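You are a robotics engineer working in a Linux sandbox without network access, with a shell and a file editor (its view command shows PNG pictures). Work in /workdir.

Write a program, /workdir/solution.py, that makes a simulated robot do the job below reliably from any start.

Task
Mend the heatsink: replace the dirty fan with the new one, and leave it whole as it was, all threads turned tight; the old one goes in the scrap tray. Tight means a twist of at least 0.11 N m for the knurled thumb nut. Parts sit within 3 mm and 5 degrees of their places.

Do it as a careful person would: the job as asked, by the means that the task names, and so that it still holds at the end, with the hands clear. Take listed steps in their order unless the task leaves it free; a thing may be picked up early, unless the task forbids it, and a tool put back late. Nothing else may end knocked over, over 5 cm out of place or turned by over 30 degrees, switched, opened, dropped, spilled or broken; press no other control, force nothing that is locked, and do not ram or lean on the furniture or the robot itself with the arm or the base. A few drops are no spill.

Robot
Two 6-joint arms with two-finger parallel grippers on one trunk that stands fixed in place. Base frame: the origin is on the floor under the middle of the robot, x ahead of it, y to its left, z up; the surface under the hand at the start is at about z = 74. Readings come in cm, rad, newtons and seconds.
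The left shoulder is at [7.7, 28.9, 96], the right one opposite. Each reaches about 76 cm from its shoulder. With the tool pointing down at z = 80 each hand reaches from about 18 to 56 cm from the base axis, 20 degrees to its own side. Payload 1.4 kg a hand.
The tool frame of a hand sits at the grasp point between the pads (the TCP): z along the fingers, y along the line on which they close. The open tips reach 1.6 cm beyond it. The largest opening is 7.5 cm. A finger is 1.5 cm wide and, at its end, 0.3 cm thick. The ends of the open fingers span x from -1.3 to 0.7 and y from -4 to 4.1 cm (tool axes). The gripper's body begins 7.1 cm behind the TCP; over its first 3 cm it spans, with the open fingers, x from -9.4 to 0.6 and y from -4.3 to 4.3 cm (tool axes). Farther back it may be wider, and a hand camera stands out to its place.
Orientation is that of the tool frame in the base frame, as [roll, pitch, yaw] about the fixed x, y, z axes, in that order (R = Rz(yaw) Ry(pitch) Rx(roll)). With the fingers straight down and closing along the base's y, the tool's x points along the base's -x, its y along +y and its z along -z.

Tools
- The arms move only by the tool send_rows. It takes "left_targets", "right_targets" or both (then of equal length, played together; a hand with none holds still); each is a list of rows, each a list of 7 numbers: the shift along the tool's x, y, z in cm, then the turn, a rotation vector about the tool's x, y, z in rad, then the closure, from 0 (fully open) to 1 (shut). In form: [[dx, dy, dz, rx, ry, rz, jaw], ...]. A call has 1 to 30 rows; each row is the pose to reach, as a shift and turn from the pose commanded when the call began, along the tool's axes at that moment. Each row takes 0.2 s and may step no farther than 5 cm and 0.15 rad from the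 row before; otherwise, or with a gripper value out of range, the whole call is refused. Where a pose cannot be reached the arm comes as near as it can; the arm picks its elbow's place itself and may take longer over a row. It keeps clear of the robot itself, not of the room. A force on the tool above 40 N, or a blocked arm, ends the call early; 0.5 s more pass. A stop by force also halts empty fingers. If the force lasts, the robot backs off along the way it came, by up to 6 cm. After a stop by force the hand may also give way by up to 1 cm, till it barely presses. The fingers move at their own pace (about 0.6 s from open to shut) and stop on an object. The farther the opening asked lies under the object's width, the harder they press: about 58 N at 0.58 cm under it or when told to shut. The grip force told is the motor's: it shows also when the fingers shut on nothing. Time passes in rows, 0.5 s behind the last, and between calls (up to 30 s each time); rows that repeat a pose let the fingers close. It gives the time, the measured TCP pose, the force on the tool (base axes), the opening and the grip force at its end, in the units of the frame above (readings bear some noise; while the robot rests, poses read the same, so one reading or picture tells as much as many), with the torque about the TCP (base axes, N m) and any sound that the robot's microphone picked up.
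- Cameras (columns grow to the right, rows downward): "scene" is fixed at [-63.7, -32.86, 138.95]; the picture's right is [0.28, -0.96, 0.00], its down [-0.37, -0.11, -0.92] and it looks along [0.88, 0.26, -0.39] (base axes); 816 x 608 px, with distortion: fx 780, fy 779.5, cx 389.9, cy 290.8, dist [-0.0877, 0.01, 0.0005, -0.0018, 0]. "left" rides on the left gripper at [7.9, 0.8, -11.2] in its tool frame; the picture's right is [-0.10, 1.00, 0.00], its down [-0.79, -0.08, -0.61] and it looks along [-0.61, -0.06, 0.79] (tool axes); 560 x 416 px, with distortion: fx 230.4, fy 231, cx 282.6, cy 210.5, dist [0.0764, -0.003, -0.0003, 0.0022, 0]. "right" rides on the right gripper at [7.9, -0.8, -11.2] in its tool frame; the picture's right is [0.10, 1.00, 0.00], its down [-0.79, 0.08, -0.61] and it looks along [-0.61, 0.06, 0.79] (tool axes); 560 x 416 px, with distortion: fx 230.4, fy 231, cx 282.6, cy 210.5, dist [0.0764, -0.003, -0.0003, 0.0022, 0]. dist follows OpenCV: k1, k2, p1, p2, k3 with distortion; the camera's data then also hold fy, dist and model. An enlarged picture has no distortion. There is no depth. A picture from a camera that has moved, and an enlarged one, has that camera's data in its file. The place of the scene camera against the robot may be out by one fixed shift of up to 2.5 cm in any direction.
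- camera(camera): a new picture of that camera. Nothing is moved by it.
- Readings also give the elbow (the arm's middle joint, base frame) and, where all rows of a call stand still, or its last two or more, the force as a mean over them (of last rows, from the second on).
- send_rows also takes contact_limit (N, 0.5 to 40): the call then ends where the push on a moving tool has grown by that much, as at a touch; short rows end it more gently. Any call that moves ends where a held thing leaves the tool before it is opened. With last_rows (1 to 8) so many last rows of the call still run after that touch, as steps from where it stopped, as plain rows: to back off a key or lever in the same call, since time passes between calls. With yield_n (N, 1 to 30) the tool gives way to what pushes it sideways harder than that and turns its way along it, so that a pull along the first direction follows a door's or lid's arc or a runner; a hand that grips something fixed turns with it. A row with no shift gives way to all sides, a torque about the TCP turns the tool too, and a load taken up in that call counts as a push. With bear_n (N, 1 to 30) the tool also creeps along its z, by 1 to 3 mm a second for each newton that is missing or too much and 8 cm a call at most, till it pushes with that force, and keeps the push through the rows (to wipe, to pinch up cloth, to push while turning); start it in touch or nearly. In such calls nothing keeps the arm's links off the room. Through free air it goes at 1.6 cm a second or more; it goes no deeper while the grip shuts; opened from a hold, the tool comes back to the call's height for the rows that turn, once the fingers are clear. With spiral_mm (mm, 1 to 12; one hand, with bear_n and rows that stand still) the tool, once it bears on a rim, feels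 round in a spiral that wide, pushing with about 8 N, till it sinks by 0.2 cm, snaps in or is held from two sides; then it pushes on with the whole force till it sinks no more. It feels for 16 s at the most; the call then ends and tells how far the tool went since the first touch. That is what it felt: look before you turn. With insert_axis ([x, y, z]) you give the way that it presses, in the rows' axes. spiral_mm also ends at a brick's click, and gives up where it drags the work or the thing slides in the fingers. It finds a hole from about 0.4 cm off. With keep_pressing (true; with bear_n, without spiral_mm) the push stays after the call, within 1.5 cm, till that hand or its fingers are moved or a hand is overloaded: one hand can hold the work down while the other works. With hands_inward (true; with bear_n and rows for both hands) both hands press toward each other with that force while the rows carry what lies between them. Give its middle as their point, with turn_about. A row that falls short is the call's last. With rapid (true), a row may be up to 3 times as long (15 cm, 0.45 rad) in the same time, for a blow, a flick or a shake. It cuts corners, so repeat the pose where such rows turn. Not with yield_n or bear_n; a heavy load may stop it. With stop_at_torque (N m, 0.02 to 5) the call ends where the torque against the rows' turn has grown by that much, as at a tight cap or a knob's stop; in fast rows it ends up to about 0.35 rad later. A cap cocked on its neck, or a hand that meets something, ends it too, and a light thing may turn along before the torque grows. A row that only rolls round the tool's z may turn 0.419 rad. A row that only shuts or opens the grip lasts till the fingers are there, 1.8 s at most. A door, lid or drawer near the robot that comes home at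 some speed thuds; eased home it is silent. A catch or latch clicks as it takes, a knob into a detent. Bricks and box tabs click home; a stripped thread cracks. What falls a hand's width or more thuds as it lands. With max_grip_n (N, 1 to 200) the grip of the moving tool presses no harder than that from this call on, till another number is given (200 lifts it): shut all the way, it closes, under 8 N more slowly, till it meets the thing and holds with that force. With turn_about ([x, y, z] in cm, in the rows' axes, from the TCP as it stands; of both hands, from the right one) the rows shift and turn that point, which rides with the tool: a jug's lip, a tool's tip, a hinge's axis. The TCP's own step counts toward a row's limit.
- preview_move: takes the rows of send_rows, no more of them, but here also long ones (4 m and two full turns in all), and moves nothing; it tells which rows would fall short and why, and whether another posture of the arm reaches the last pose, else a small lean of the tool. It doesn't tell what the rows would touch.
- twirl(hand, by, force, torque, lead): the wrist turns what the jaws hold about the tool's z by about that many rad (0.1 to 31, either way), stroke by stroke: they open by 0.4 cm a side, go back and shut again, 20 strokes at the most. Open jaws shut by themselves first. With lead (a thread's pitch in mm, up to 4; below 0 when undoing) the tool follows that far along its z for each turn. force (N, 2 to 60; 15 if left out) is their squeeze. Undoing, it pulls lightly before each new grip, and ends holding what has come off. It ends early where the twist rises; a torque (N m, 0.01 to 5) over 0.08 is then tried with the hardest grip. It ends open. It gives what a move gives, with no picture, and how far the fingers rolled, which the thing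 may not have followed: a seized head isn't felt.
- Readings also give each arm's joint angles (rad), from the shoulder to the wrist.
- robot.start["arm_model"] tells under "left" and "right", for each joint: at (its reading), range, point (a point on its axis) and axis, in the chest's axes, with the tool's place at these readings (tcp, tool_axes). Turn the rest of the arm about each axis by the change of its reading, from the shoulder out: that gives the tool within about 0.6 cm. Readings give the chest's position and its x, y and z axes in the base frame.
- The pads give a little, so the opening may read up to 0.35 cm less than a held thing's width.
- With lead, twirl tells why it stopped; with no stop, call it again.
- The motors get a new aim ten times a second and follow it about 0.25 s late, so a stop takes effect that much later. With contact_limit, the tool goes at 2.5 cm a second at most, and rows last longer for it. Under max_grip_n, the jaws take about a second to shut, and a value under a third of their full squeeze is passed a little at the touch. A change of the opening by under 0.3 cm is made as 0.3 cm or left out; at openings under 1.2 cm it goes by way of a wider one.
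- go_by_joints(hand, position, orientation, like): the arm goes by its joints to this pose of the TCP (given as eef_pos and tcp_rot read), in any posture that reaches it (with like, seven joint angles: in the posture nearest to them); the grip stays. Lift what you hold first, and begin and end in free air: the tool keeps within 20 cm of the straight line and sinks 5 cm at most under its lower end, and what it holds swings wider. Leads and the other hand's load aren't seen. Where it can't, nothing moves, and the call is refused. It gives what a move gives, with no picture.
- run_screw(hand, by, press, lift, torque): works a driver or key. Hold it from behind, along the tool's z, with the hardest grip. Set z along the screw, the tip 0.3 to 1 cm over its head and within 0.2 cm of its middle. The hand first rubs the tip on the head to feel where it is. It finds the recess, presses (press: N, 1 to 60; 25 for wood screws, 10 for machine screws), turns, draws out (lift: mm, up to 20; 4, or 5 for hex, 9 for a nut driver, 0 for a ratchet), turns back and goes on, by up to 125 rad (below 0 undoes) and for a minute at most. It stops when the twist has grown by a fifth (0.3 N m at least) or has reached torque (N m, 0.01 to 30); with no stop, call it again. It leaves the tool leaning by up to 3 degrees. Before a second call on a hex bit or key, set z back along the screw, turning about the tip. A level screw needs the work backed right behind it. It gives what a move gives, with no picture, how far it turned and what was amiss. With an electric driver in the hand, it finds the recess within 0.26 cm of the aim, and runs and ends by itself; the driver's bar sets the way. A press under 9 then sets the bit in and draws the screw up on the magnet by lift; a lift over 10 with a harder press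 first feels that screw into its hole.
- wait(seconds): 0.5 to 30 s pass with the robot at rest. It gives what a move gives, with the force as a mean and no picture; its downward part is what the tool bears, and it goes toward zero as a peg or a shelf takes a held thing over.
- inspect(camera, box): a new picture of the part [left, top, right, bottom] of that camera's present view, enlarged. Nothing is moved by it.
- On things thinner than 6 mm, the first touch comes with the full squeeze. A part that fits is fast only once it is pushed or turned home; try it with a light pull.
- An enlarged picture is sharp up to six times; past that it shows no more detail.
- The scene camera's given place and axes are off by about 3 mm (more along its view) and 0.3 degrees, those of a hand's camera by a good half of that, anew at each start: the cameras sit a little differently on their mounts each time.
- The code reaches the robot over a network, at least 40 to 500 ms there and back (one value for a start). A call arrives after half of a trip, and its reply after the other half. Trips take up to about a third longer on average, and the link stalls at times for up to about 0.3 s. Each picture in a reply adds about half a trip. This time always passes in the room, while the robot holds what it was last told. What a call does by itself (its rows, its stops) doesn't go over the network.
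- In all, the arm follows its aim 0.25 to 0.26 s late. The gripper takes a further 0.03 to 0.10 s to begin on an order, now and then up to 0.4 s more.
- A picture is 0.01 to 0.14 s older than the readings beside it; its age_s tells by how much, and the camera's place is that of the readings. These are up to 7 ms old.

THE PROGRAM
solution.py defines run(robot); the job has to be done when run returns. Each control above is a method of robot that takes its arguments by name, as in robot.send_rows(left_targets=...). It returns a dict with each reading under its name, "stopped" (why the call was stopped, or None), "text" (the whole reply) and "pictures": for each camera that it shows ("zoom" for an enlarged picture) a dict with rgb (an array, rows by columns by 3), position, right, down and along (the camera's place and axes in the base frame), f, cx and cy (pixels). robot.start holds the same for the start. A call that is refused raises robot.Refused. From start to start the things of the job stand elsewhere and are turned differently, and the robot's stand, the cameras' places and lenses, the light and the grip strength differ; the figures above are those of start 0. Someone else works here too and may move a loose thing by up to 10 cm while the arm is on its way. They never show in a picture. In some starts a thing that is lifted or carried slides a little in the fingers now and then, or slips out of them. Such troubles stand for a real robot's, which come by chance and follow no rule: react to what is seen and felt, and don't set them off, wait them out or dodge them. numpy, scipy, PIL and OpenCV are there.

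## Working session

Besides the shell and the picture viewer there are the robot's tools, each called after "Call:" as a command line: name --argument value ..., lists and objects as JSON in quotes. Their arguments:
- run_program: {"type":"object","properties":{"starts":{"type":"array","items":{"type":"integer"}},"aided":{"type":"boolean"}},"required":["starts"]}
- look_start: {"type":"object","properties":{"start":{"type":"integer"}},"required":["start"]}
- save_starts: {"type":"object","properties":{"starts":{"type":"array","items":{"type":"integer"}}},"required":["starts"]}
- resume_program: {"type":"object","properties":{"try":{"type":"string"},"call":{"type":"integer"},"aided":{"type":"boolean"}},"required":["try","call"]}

Start 0 reads:
clock: 0.0
left_eef_pos: [31.32, 11.48, 98.55]
left_tcp_rot: [-3.129, 0.004, 3.14]
left_wrist_force: [-0.1, 0.8, -0.4]
left_torque: [0.0, 0.01, 0.02]
left_opening: 7.49
left_finger_force: 0.0
left_joint angles: [0.553, 0.293, 0.0, 1.464, 1.374, 1.562, 0.553]
left_elbow: [14.2, 24.89, 121.31]
right_eef_pos: [29.81, -14.95, 98.49]
right_tcp_rot: [3.131, 0.003, -3.138]
right_wrist_force: [0.0, 0.1, 0.2]
right_torque: [0.03, 0.03, -0.01]
right_opening: 7.49
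right_finger_force: 0.1
right_joint angles: [0.487, 0.175, 0.0, 1.616, 1.344, 1.564, 0.483]
right_elbow: [11.8, -26.9, 122.0]
chest position: [-0.02, -0.01, 95.98]
chest axes: [[1.0, 0.0002, 0.0], [-0.0002, 1.0, 0.0], [0.0, 0.0, 1.0]]
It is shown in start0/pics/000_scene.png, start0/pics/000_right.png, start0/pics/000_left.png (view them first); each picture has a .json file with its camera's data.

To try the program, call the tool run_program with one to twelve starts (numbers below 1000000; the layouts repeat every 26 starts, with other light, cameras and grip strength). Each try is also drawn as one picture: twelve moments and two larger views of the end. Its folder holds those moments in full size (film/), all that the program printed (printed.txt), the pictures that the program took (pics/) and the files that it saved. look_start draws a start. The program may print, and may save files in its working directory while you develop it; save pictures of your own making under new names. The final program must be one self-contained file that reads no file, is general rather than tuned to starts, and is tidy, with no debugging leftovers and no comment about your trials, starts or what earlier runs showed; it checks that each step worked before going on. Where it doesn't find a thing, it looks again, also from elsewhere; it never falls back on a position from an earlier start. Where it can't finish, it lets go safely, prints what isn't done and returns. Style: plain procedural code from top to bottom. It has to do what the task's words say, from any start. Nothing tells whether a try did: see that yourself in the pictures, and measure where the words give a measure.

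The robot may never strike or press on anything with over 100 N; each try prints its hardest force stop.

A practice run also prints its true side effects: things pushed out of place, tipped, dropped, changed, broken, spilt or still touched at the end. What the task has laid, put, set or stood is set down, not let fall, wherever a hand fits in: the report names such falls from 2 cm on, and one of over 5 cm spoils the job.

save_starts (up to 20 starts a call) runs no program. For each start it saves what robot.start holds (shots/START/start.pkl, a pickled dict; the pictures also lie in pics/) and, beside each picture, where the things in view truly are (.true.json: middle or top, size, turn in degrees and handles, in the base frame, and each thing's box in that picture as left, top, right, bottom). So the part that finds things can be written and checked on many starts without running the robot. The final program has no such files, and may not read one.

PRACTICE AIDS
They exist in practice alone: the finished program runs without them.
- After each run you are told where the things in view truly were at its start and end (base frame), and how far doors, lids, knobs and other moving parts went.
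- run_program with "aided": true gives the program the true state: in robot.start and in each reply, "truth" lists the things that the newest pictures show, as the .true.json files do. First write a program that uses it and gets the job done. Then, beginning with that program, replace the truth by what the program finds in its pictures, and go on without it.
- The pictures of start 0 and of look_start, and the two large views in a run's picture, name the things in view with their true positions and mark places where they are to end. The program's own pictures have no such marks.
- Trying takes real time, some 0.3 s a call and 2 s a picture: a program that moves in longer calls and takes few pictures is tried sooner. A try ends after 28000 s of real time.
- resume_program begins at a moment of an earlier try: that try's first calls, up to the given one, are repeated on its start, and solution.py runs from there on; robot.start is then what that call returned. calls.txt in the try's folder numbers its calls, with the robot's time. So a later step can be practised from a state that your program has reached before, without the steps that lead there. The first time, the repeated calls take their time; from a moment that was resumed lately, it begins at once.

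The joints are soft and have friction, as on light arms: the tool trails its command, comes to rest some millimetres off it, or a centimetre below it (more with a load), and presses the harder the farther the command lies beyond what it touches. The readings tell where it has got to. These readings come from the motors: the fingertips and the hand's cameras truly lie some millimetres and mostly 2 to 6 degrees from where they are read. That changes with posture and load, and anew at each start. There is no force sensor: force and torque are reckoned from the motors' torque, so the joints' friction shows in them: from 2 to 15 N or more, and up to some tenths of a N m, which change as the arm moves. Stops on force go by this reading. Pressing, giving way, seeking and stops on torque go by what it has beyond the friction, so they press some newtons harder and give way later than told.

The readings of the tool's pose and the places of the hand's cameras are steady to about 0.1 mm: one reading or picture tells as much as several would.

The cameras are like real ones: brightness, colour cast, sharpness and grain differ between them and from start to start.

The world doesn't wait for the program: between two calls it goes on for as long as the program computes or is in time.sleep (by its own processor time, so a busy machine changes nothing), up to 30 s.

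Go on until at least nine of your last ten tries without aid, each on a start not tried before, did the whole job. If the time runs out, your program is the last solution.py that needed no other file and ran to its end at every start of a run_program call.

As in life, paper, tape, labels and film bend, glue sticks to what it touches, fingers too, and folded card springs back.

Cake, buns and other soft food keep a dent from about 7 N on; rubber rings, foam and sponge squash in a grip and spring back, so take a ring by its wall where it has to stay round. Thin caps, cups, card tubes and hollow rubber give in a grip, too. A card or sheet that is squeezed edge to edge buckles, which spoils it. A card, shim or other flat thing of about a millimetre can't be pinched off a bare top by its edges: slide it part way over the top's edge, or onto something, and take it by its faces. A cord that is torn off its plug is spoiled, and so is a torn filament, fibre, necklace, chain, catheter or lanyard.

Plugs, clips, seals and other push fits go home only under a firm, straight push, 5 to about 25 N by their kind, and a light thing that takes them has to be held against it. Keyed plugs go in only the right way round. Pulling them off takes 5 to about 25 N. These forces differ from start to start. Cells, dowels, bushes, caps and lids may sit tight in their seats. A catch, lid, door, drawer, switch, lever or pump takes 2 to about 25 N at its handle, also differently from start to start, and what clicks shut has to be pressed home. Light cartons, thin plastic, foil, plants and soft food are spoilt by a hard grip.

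```bash
cd /workdir; ls -laR . | head -50; for f in start0/pics/*.json; do echo $f; cat $f; echo; done; nproc; python3 -c "import cv2, scipy, numpy; print(cv2.__version__, scipy.__version__, numpy.__version__)"; pip list 2>/dev/null
```

```text
.:
total 16
drwxr-xr-x  4 agent agent 4096 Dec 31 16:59 .
drwxr-xr-x 22 root  root  4096 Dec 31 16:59 ..
drwxr-xr-x  2 agent agent 4096 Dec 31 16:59 pics
drwxr-xr-x  3 agent agent 4096 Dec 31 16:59 start0

./pics:
total 8
drwxr-xr-x 2 agent agent 4096 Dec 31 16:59 .
drwxr-xr-x 4 agent agent 4096 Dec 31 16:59 ..

./start0:
total 12
drwxr-xr-x 3 agent agent 4096 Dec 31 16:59 .
drwxr-xr-x 4 agent agent 4096 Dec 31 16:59 ..
drwxr-xr-x 2 agent agent 4096 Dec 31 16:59 pics

./start0/pics:
total 1380
drwxr-xr-x 2 agent agent   4096 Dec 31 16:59 .
drwxr-xr-x 3 agent agent   4096 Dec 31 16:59 ..
-rw-r--r-- 1 agent agent    275 Jan  1  1970 000_left.json
-rw-r--r-- 1 agent agent 365799 Jan  1  1970 000_left.png
-rw-r--r-- 1 agent agent    273 Jan  1  1970 000_right.json
-rw-r--r-- 1 agent agent 345061 Jan  1  1970 000_right.png
-rw-r--r-- 1 agent agent    273 Jan  1  1970 000_scene.json
-rw-r--r-- 1 agent agent 673557 Jan  1  1970 000_scene.png
start0/pics/000_left.json
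{"position": [23.24, 12.42, 109.75], "right": [0.0999, 0.9949, -0.0097], "down": [0.7856, -0.0729, 0.6145], "along": [0.6108, -0.069, -0.7889], "f": 230.4, "cx": 282.6, "cy": 210.5, "fy": 231.0, "dist": [0.0764, -0.003, -0.0003, 0.0022, 0], "model": "radial", "age_s": 0.026}
start0/pics/000_right.json
{"position": [21.85, -15.83, 109.7], "right": [-0.0998, 0.995, 0.0118], "down": [0.7852, 0.0714, 0.6151], "along": [0.6111, 0.0707, -0.7883], "f": 230.4, "cx": 282.6, "cy": 210.5, "fy": 231.0, "dist": [0.0764, -0.003, -0.0003, 0.0022, 0], "model": "radial", "age_s": 0.024}
start0/pics/000_scene.json
{"position": [-63.7, -32.86, 138.95], "right": [0.2844, -0.9587, 0.0], "down": [-0.3691, -0.1095, -0.9229], "along": [0.8848, 0.2625, -0.385], "f": 780.0, "cx": 389.9, "cy": 290.8, "fy": 779.5, "dist": [-0.0877, 0.01, 0.0005, -0.0018, 0], "model": "radial", "age_s": 0.037}
2
4.12.0 1.16.1 2.3.5
```

View /workdir/start0/pics/000_scene.png

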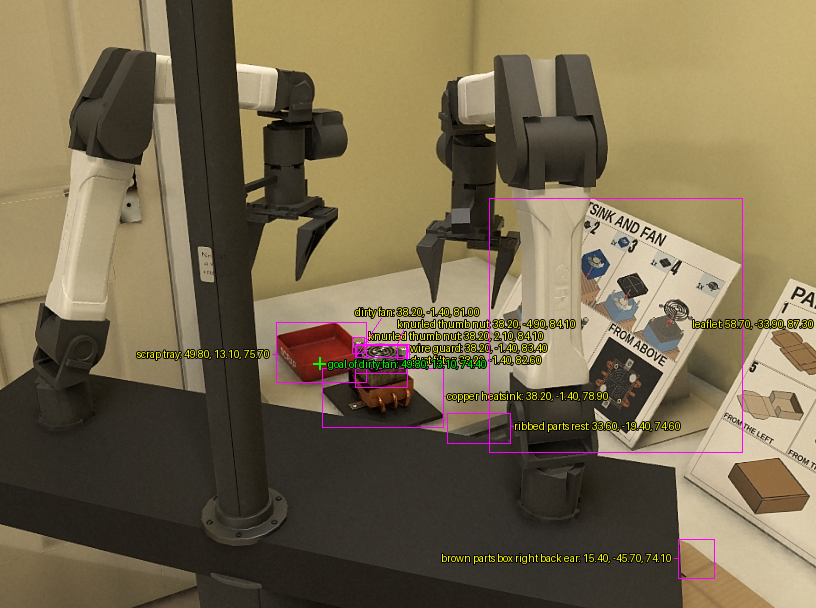

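View /workdir/start0/pics/000_right.png

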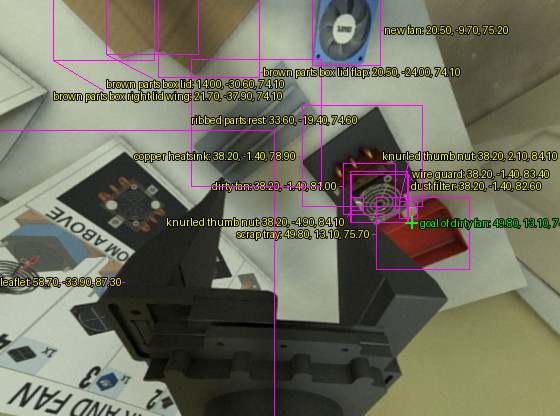

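View /workdir/start0/pics/000_left.png

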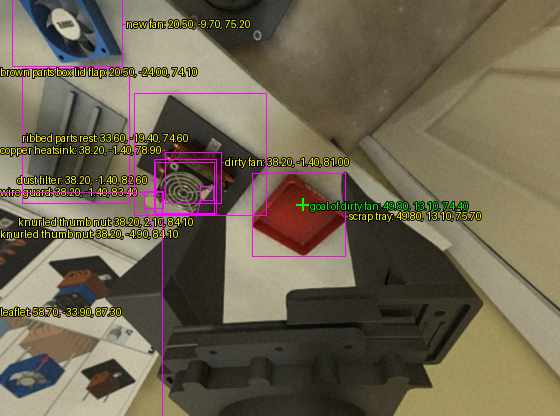

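Call:
save_starts --starts '[0,1,2,3,4,5,6,7,8,9,10,11,12,13,14,15,16,17,18,19]'

```text
shots/0: start.pkl, pics/000_scene.true.json, pics/000_right.true.json, pics/000_left.true.json
shots/1: start.pkl, pics/000_scene.true.json, pics/000_right.true.json, pics/000_left.true.json
shots/2: start.pkl, pics/000_scene.true.json, pics/000_right.true.json, pics/000_left.true.json
shots/3: start.pkl, pics/000_scene.true.json, pics/000_right.true.json, pics/000_left.true.json
shots/4: start.pkl, pics/000_scene.true.json, pics/000_right.true.json, pics/000_left.true.json
shots/5: start.pkl, pics/000_scene.true.json, pics/000_right.true.json, pics/000_left.true.json
shots/6: start.pkl, pics/000_scene.true.json, pics/000_right.true.json, pics/000_left.true.json
shots/7: start.pkl, pics/000_scene.true.json, pics/000_right.true.json, pics/000_left.true.json
shots/8: start.pkl, pics/000_scene.true.json, pics/000_right.true.json, pics/000_left.true.json
shots/9: start.pkl, pics/000_scene.true.json, pics/000_right.true.json, pics/000_left.true.json
shots/10: start.pkl, pics/000_scene.true.json, pics/000_right.true.json, pics/000_left.true.json
shots/11: start.pkl, pics/000_scene.true.json, pics/000_right.true.json, pics/000_left.true.json
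shots/12: start.pkl, pics/000_scene.true.json, pics/000_right.true.json, pics/000_left.true.json
shots/13: start.pkl, pics/000_scene.true.json, pics/000_right.true.json, pics/000_left.true.json
shots/14: start.pkl, pics/000_scene.true.json, pics/000_right.true.json, pics/000_left.true.json
shots/15: start.pkl, pics/000_scene.true.json, pics/000_right.true.json, pics/000_left.true.json
shots/16: start.pkl, pics/000_scene.true.json, pics/000_right.true.json, pics/000_left.true.json
shots/17: start.pkl, pics/000_scene.true.json, pics/000_right.true.json, pics/000_left.true.json
shots/18: start.pkl, pics/000_scene.true.json, pics/000_right.true.json, pics/000_left.true.json
shots/19: start.pkl, pics/000_scene.true.json, pics/000_right.true.json, pics/000_left.true.json
```

Call:
save_starts --starts '[20,21,22,23,24,25,26,27,28,29,30,31]'

```text
shots/20: start.pkl, pics/000_scene.true.json, pics/000_right.true.json, pics/000_left.true.json
shots/21: start.pkl, pics/000_scene.true.json, pics/000_right.true.json, pics/000_left.true.json
shots/22: start.pkl, pics/000_scene.true.json, pics/000_right.true.json, pics/000_left.true.json
shots/23: start.pkl, pics/000_scene.true.json, pics/000_right.true.json, pics/000_left.true.json
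shots/24: start.pkl, pics/000_scene.true.json, pics/000_right.true.json, pics/000_left.true.json
shots/25: start.pkl, pics/000_scene.true.json, pics/000_right.true.json, pics/000_left.true.json
shots/26: start.pkl, pics/000_scene.true.json, pics/000_right.true.json, pics/000_left.true.json
shots/27: start.pkl, pics/000_scene.true.json, pics/000_right.true.json, pics/000_left.true.json
shots/28: start.pkl, pics/000_scene.true.json, pics/000_right.true.json, pics/000_left.true.json
shots/29: start.pkl, pics/000_scene.true.json, pics/000_right.true.json, pics/000_left.true.json
shots/30: start.pkl, pics/000_scene.true.json, pics/000_right.true.json, pics/000_left.true.json
shots/31: start.pkl, pics/000_scene.true.json, pics/000_right.true.json, pics/000_left.true.json
```

```bash
cd /workdir; ls shots/0 shots/0/pics; cat shots/0/pics/000_scene.true.json; echo; cat shots/0/pics/000_right.true.json; python3 -c "
import pickle
d=pickle.load(open('shots/0/start.pkl','rb'))
for k,v in d.items():
    if k=='pictures':
        for c,p in v.items(): print(c,{a:(b.shape if a=='rgb' else b) for a,b in p.items()})
    else: print(k,':',v)
"
```

```text
shots/0:
pics
start.pkl

shots/0/pics:
000_left.json
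000_left.png
000_left.true.json
000_right.json
000_right.png
000_right.true.json
000_scene.json
000_scene.png
000_scene.true.json
{"time_s": 0.0, "things": [{"name": "new fan", "centre": [20.5, -9.7, 75.2], "size": [6.0, 6.0, 2.5], "yaw": -87.0, "tilt": 0, "foot_top_z": [74.0, 76.5]}, {"name": "dust filter", "centre": [38.2, -1.4, 82.6], "size": [6.0, 6.0, 0.7], "yaw": -135.0, "tilt": 0, "foot_top_z": [82.3, 83.0], "box": [355, 345, 407, 373]}, {"name": "wire guard", "centre": [38.2, -1.4, 83.4], "size": [5.9, 5.9, 0.8], "yaw": -135.0, "tilt": 0, "foot_top_z": [83.0, 83.8], "box": [356, 344, 406, 368]}, {"name": "knurled thumb nut", "centre": [38.2, 2.1, 84.1], "size": [1.8, 1.8, 2.0], "yaw": -135.0, "tilt": 0, "foot_top_z": [83.1, 85.1], "box": [352, 337, 364, 353]}, {"name": "knurled thumb nut", "centre": [38.2, -4.9, 84.1], "size": [1.8, 1.8, 2.0], "yaw": -135.0, "tilt": 0, "foot_top_z": [83.1, 85.1], "box": [397, 344, 409, 359]}, {"name": "dirty fan", "centre": [38.2, -1.4, 81.0], "size": [6.0, 6.0, 2.5], "yaw": -135.0, "tilt": 0, "foot_top_z": [79.8, 82.3], "box": [355, 357, 407, 387]}, {"name": "cool scrap", "top": [49.8, 13.1, 74.4], "size": [12.4, 11.4], "yaw": -135.0}, {"name": "ribbed parts rest", "centre": [33.6, -19.4, 74.6], "size": [9.0, 18.0, 1.2], "yaw": -135.0, "tilt": 0, "foot_top_z": [74.0, 75.2], "box": [447, 413, 510, 443]}, {"name": "copper heatsink", "centre": [38.2, -1.4, 78.9], "size": [16.0, 13.0, 9.8], "yaw": -135.0, "tilt": 0, "foot_top_z": [74.0, 83.8], "box": [322, 368, 443, 427]}, {"name": "brown parts box lid flap", "centre": [20.5, -24.0, 74.1], "handles": [[21.5, -23.1, 74.1]], "moves": "turns", "axis": [0.71, -0.71, 0.0], "pivot": [19.0, -25.5, 74.1], "now": 0.0, "shut_open": [90.0, 0.0]}, {"name": "scrap tray", "centre": [49.8, 13.1, 75.7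], "size": [13.0, 12.0, 3.5], "yaw": -135.0, "tilt": 0, "foot_top_z": [74.0, 77.5], "box": [276, 322, 366, 382]}, {"name": "brown parts box lid", "centre": [14.0, -30.6, 74.1], "moves": "turns", "axis": [0.71, -0.71, 0.0], "pivot": [8.9, -35.6, 74.1], "now": 0.0, "shut_open": [90.0, 0.0]}, {"name": "brown parts box right lid wing", "centre": [21.7, -37.9, 74.1], "handles": [[23.7, -38.1, 74.1]], "moves": "turns", "axis": [-0.71, -0.71, 0.0], "pivot": [20.1, -36.7, 74.1], "now": 0.0, "shut_open": [90.0, 0.0]}, {"name": "leaflet", "centre": [58.7, -33.9, 87.3], "size": [42.0, 19.3, 26.5], "yaw": -141.0, "tilt": 0, "foot_top_z": [74.0, 100.5], "box": [489, 198, 742, 452]}, {"name": "brown parts box right back ear", "centre": [15.4, -45.7, 74.1], "handles": [[16.6, -43.9, 74.1]], "moves": "turns", "axis": [0.71, -0.71, 0.0], "pivot": [13.4, -47.8, 74.1], "now": 0.0, "shut_open": [90.0, 0.0], "box": [678, 539, 714, 578]}]}
{"time_s": 0.0, "things": [{"name": "new fan", "centre": [20.5, -9.7, 75.2], "size": [6.0, 6.0, 2.5], "yaw": -87.0, "tilt": 0, "foot_top_z": [74.0, 76.5], "box": [312, -3, 380, 65]}, {"name": "dust filter", "centre": [38.2, -1.4, 82.6], "size": [6.0, 6.0, 0.7], "yaw": -135.0, "tilt": 0, "foot_top_z": [82.3, 83.0], "box": [350, 171, 407, 222]}, {"name": "wire guard", "centre": [38.2, -1.4, 83.4], "size": [5.9, 5.9, 0.8], "yaw": -135.0, "tilt": 0, "foot_top_z": [83.0, 83.8], "box": [351, 174, 408, 222]}, {"name": "knurled thumb nut", "centre": [38.2, 2.1, 84.1], "size": [1.8, 1.8, 2.0], "yaw": -135.0, "tilt": 0, "foot_top_z": [83.1, 85.1], "box": [399, 201, 417, 218]}, {"name": "knurled thumb nut", "centre": [38.2, -4.9, 84.1], "size": [1.8, 1.8, 2.0], "yaw": -135.0, "tilt": 0, "foot_top_z": [83.1, 85.1], "box": [351, 197, 363, 210]}, {"name": "dirty fan", "centre":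 [38.2, -1.4, 81.0], "size": [6.0, 6.0, 2.5], "yaw": -135.0, "tilt": 0, "foot_top_z": [79.8, 82.3], "box": [343, 163, 395, 214]}, {"name": "cool scrap", "top": [49.8, 13.1, 74.4], "size": [12.4, 11.4], "yaw": -135.0}, {"name": "ribbed parts rest", "centre": [33.6, -19.4, 74.6], "size": [9.0, 18.0, 1.2], "yaw": -135.0, "tilt": 0, "foot_top_z": [74.0, 75.2], "box": [191, 59, 321, 186]}, {"name": "copper heatsink", "centre": [38.2, -1.4, 78.9], "size": [16.0, 13.0, 9.8], "yaw": -135.0, "tilt": 0, "foot_top_z": [74.0, 83.8], "box": [302, 105, 422, 206]}, {"name": "brown parts box lid flap", "centre": [20.5, -24.0, 74.1], "handles": [[21.5, -23.1, 74.1]], "moves": "turns", "axis": [0.71, -0.71, 0.0], "pivot": [19.0, -25.5, 74.1], "now": 0.0, "shut_open": [90.0, 0.0], "box": [158, -4, 259, 77]}, {"name": "scrap tray", "centre": [49.8, 13.1, 75.7], "size": [13.0, 12.0, 3.5], "yaw": -135.0, "tilt": 0, "foot_top_z": [74.0, 77.5], "box": [376, 197, 469, 269]}, {"name": "brown parts box lid", "centre": [14.0, -30.6, 74.1], "moves": "turns", "axis": [0.71, -0.71, 0.0], "pivot": [8.9, -35.6, 74.1], "now": 0.0, "shut_open": [90.0, 0.0], "box": [106, -7, 198, 54]}, {"name": "brown parts box right lid wing", "centre": [21.7, -37.9, 74.1], "handles": [[23.7, -38.1, 74.1]], "moves": "turns", "axis": [-0.71, -0.71, 0.0], "pivot": [20.1, -36.7, 74.1], "now": 0.0, "shut_open": [90.0, 0.0], "box": [53, -11, 154, 60]}, {"name": "leaflet", "centre": [58.7, -33.9, 87.3], "size": [42.0, 19.3, 26.5], "yaw": -141.0, "tilt": 0, "foot_top_z": [74.0, 100.5], "box": [-24, 130, 274, 438]}, {"name": "brown parts box right back ear", "centre": [15.4, -45.7, 74.1], "handles": [[16.6, -43.9, 74.1]], "moves": "turns", "axis": [0.71, -0.71, 0.0], "pivot": [13.4, -47.8, 74.1], "now": 0.0, "shut_open": [90.0, 0.0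]}]}stopped : None
text : clock: 0.0
left_eef_pos: [31.32, 11.48, 98.55]
left_tcp_rot: [-3.129, 0.004, 3.14]
left_wrist_force: [-0.1, 0.8, -0.4]
left_torque: [0.0, 0.01, 0.02]
left_opening: 7.49
left_finger_force: 0.0
left_joint angles: [0.553, 0.293, 0.0, 1.464, 1.374, 1.562, 0.553]
left_elbow: [14.2, 24.89, 121.31]
right_eef_pos: [29.81, -14.95, 98.49]
right_tcp_rot: [3.131, 0.003, -3.138]
right_wrist_force: [0.0, 0.1, 0.2]
right_torque: [0.03, 0.03, -0.01]
right_opening: 7.49
right_finger_force: 0.1
right_joint angles: [0.487, 0.175, 0.0, 1.616, 1.344, 1.564, 0.483]
right_elbow: [11.8, -26.9, 122.0]
chest position: [-0.02, -0.01, 95.98]
chest axes: [[1.0, 0.0002, 0.0], [-0.0002, 1.0, 0.0], [0.0, 0.0, 1.0]]
clock : 0.0
left_eef_pos : [31.32, 11.48, 98.55]
left_tcp_rot : [-3.129, 0.004, 3.14]
left_wrist_force : [-0.1, 0.8, -0.4]
left_torque : [0.0, 0.01, 0.02]
left_opening : 7.49
left_finger_force : 0.0
left_joint angles : [0.553, 0.293, 0.0, 1.464, 1.374, 1.562, 0.553]
left_elbow : [14.2, 24.89, 121.31]
right_eef_pos : [29.81, -14.95, 98.49]
right_tcp_rot : [3.131, 0.003, -3.138]
right_wrist_force : [0.0, 0.1, 0.2]
right_torque : [0.03, 0.03, -0.01]
right_opening : 7.49
right_finger_force : 0.1
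right_joint angles : [0.487, 0.175, 0.0, 1.616, 1.344, 1.564, 0.483]
right_elbow : [11.8, -26.9, 122.0]
chest position : [-0.02, -0.01, 95.98]
chest axes : [[1.0, 0.0002, 0.0], [-0.0002, 1.0, 0.0], [0.0, 0.0, 1.0]]
scene {'position': array([-63.7 , -32.86, 138.95]), 'right': array([ 0.2844, -0.9587,  0.    ]), 'down': array([-0.3691, -0.1095, -0.9229]), 'along': array([ 0.8848,  0.2625, -0.385 ]), 'f': 780.0, 'cx': 389.9, 'cy': 290.8, 'fy': 779.5, 'dist': array([-0.0877,  0.01  ,  0.0005, -0.0018,  0.    ]), 'model': 'radial', 'age_s': 0.037, 'rgb': (608, 816, 3)}
right {'position': array([ 21.85, -15.83, 109.7 ]), 'right': array([-0.0998,  0.995 ,  0.0118]), 'down': array([0.7852, 0.0714, 0.6151]), 'along': array([ 0.6111,  0.0707, -0.7883]), 'f': 230.4, 'cx': 282.6, 'cy': 210.5, 'fy': 231.0, 'dist': array([ 0.0764, -0.003 , -0.0003,  0.0022,  0.    ]), 'model': 'radial', 'age_s': 0.024, 'rgb': (416, 560, 3)}
left {'position': array([ 23.24,  12.42, 109.75]), 'right': array([ 0.0999,  0.9949, -0.0097]), 'down': array([ 0.7856, -0.0729,  0.6145]), 'along': array([ 0.6108, -0.069 , -0.7889]), 'f': 230.4, 'cx': 282.6, 'cy': 210.5, 'fy': 231.0, 'dist': array([ 0.0764, -0.003 , -0.0003,  0.0022,  0.    ]), 'model': 'radial', 'age_s': 0.026, 'rgb': (416, 560, 3)}
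arm_model : {'left': {'at': [0.55414, 0.29304, 0.00017, 1.46503, 1.37445, 1.56277, 0.5524], 'range': [[-2.58309, 3.01942], [-1.53589, 2.05949], [0.0, 0.0], [0.03491, 3.05433], [-1.53589, 1.53589], [0.03491, 3.10669], [-2.05949, 2.05949]], 'point': [[6.0, 30.0, -4.09], [7.7, 28.95, 0.0], [7.7, 28.95, 0.0], [14.18, 24.93, 25.27], [35.6, 11.68, 26.61], [39.02, 9.57, 19.24], [35.68, 11.61, 15.68]], 'axis': [[0.0, 0.0, -1.0], [0.5261, 0.8504, 0.0], [0.0, 0.0, 0.0], [0.5261, 0.8504, 0.0], [0.5261, 0.8504, 0.0], [0.8504, -0.5261, 0.0091], [-0.0035, 0.0116, 0.9999]], 'slides': [False, False, False, False, False, False, False], 'tcp': [31.32, 11.46, 2.56], 'tool_axes': [[-1.0, 0.0017, -0.0035], [0.0017, 0.9999, -0.0116], [0.0035, -0.0116, -0.9999]]}, 'right': {'at': [0.48677, 0.17366, 0.0, 1.6153, 1.34443, 1.56364, 0.48363], 'range': [[-2.58309, 3.01942], [-1.53589, 2.05949], [0.0, 0.0], [0.03491, 3.05433], [-1.53589, 1.53589], [0.03491, 3.10669], [-2.05949, 2.05949]], 'point': [[6.0, -30.0, -4.09], [7.77, -29.06, 0.0], [7.77, -29.06, 0.0], [11.8, -26.93, 26.0], [34.09, -15.13, 26.56], [37.63, -13.26, 19.19], [34.16, -15.07, 15.63]], 'axis': [[0.0, 0.0, 1.0], [-0.4677, 0.8839, 0.0], [0.0, 0.0, 0.0], [-0.4677, 0.8839, 0.0], [-0.4677, 0.8839, 0.0], [-0.8839, -0.4677, -0.0082], [0.0039, 0.0102, -0.9999]], 'slides': [False, False, False, False, False, False, False], 'tcp': [29.81, -14.95, 2.51], 'tool_axes': [[-1.0, -0.0031, -0.0039], [-0.0031, 0.9999, 0.0102], [0.0039, 0.0102, -0.9999]]}}
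```

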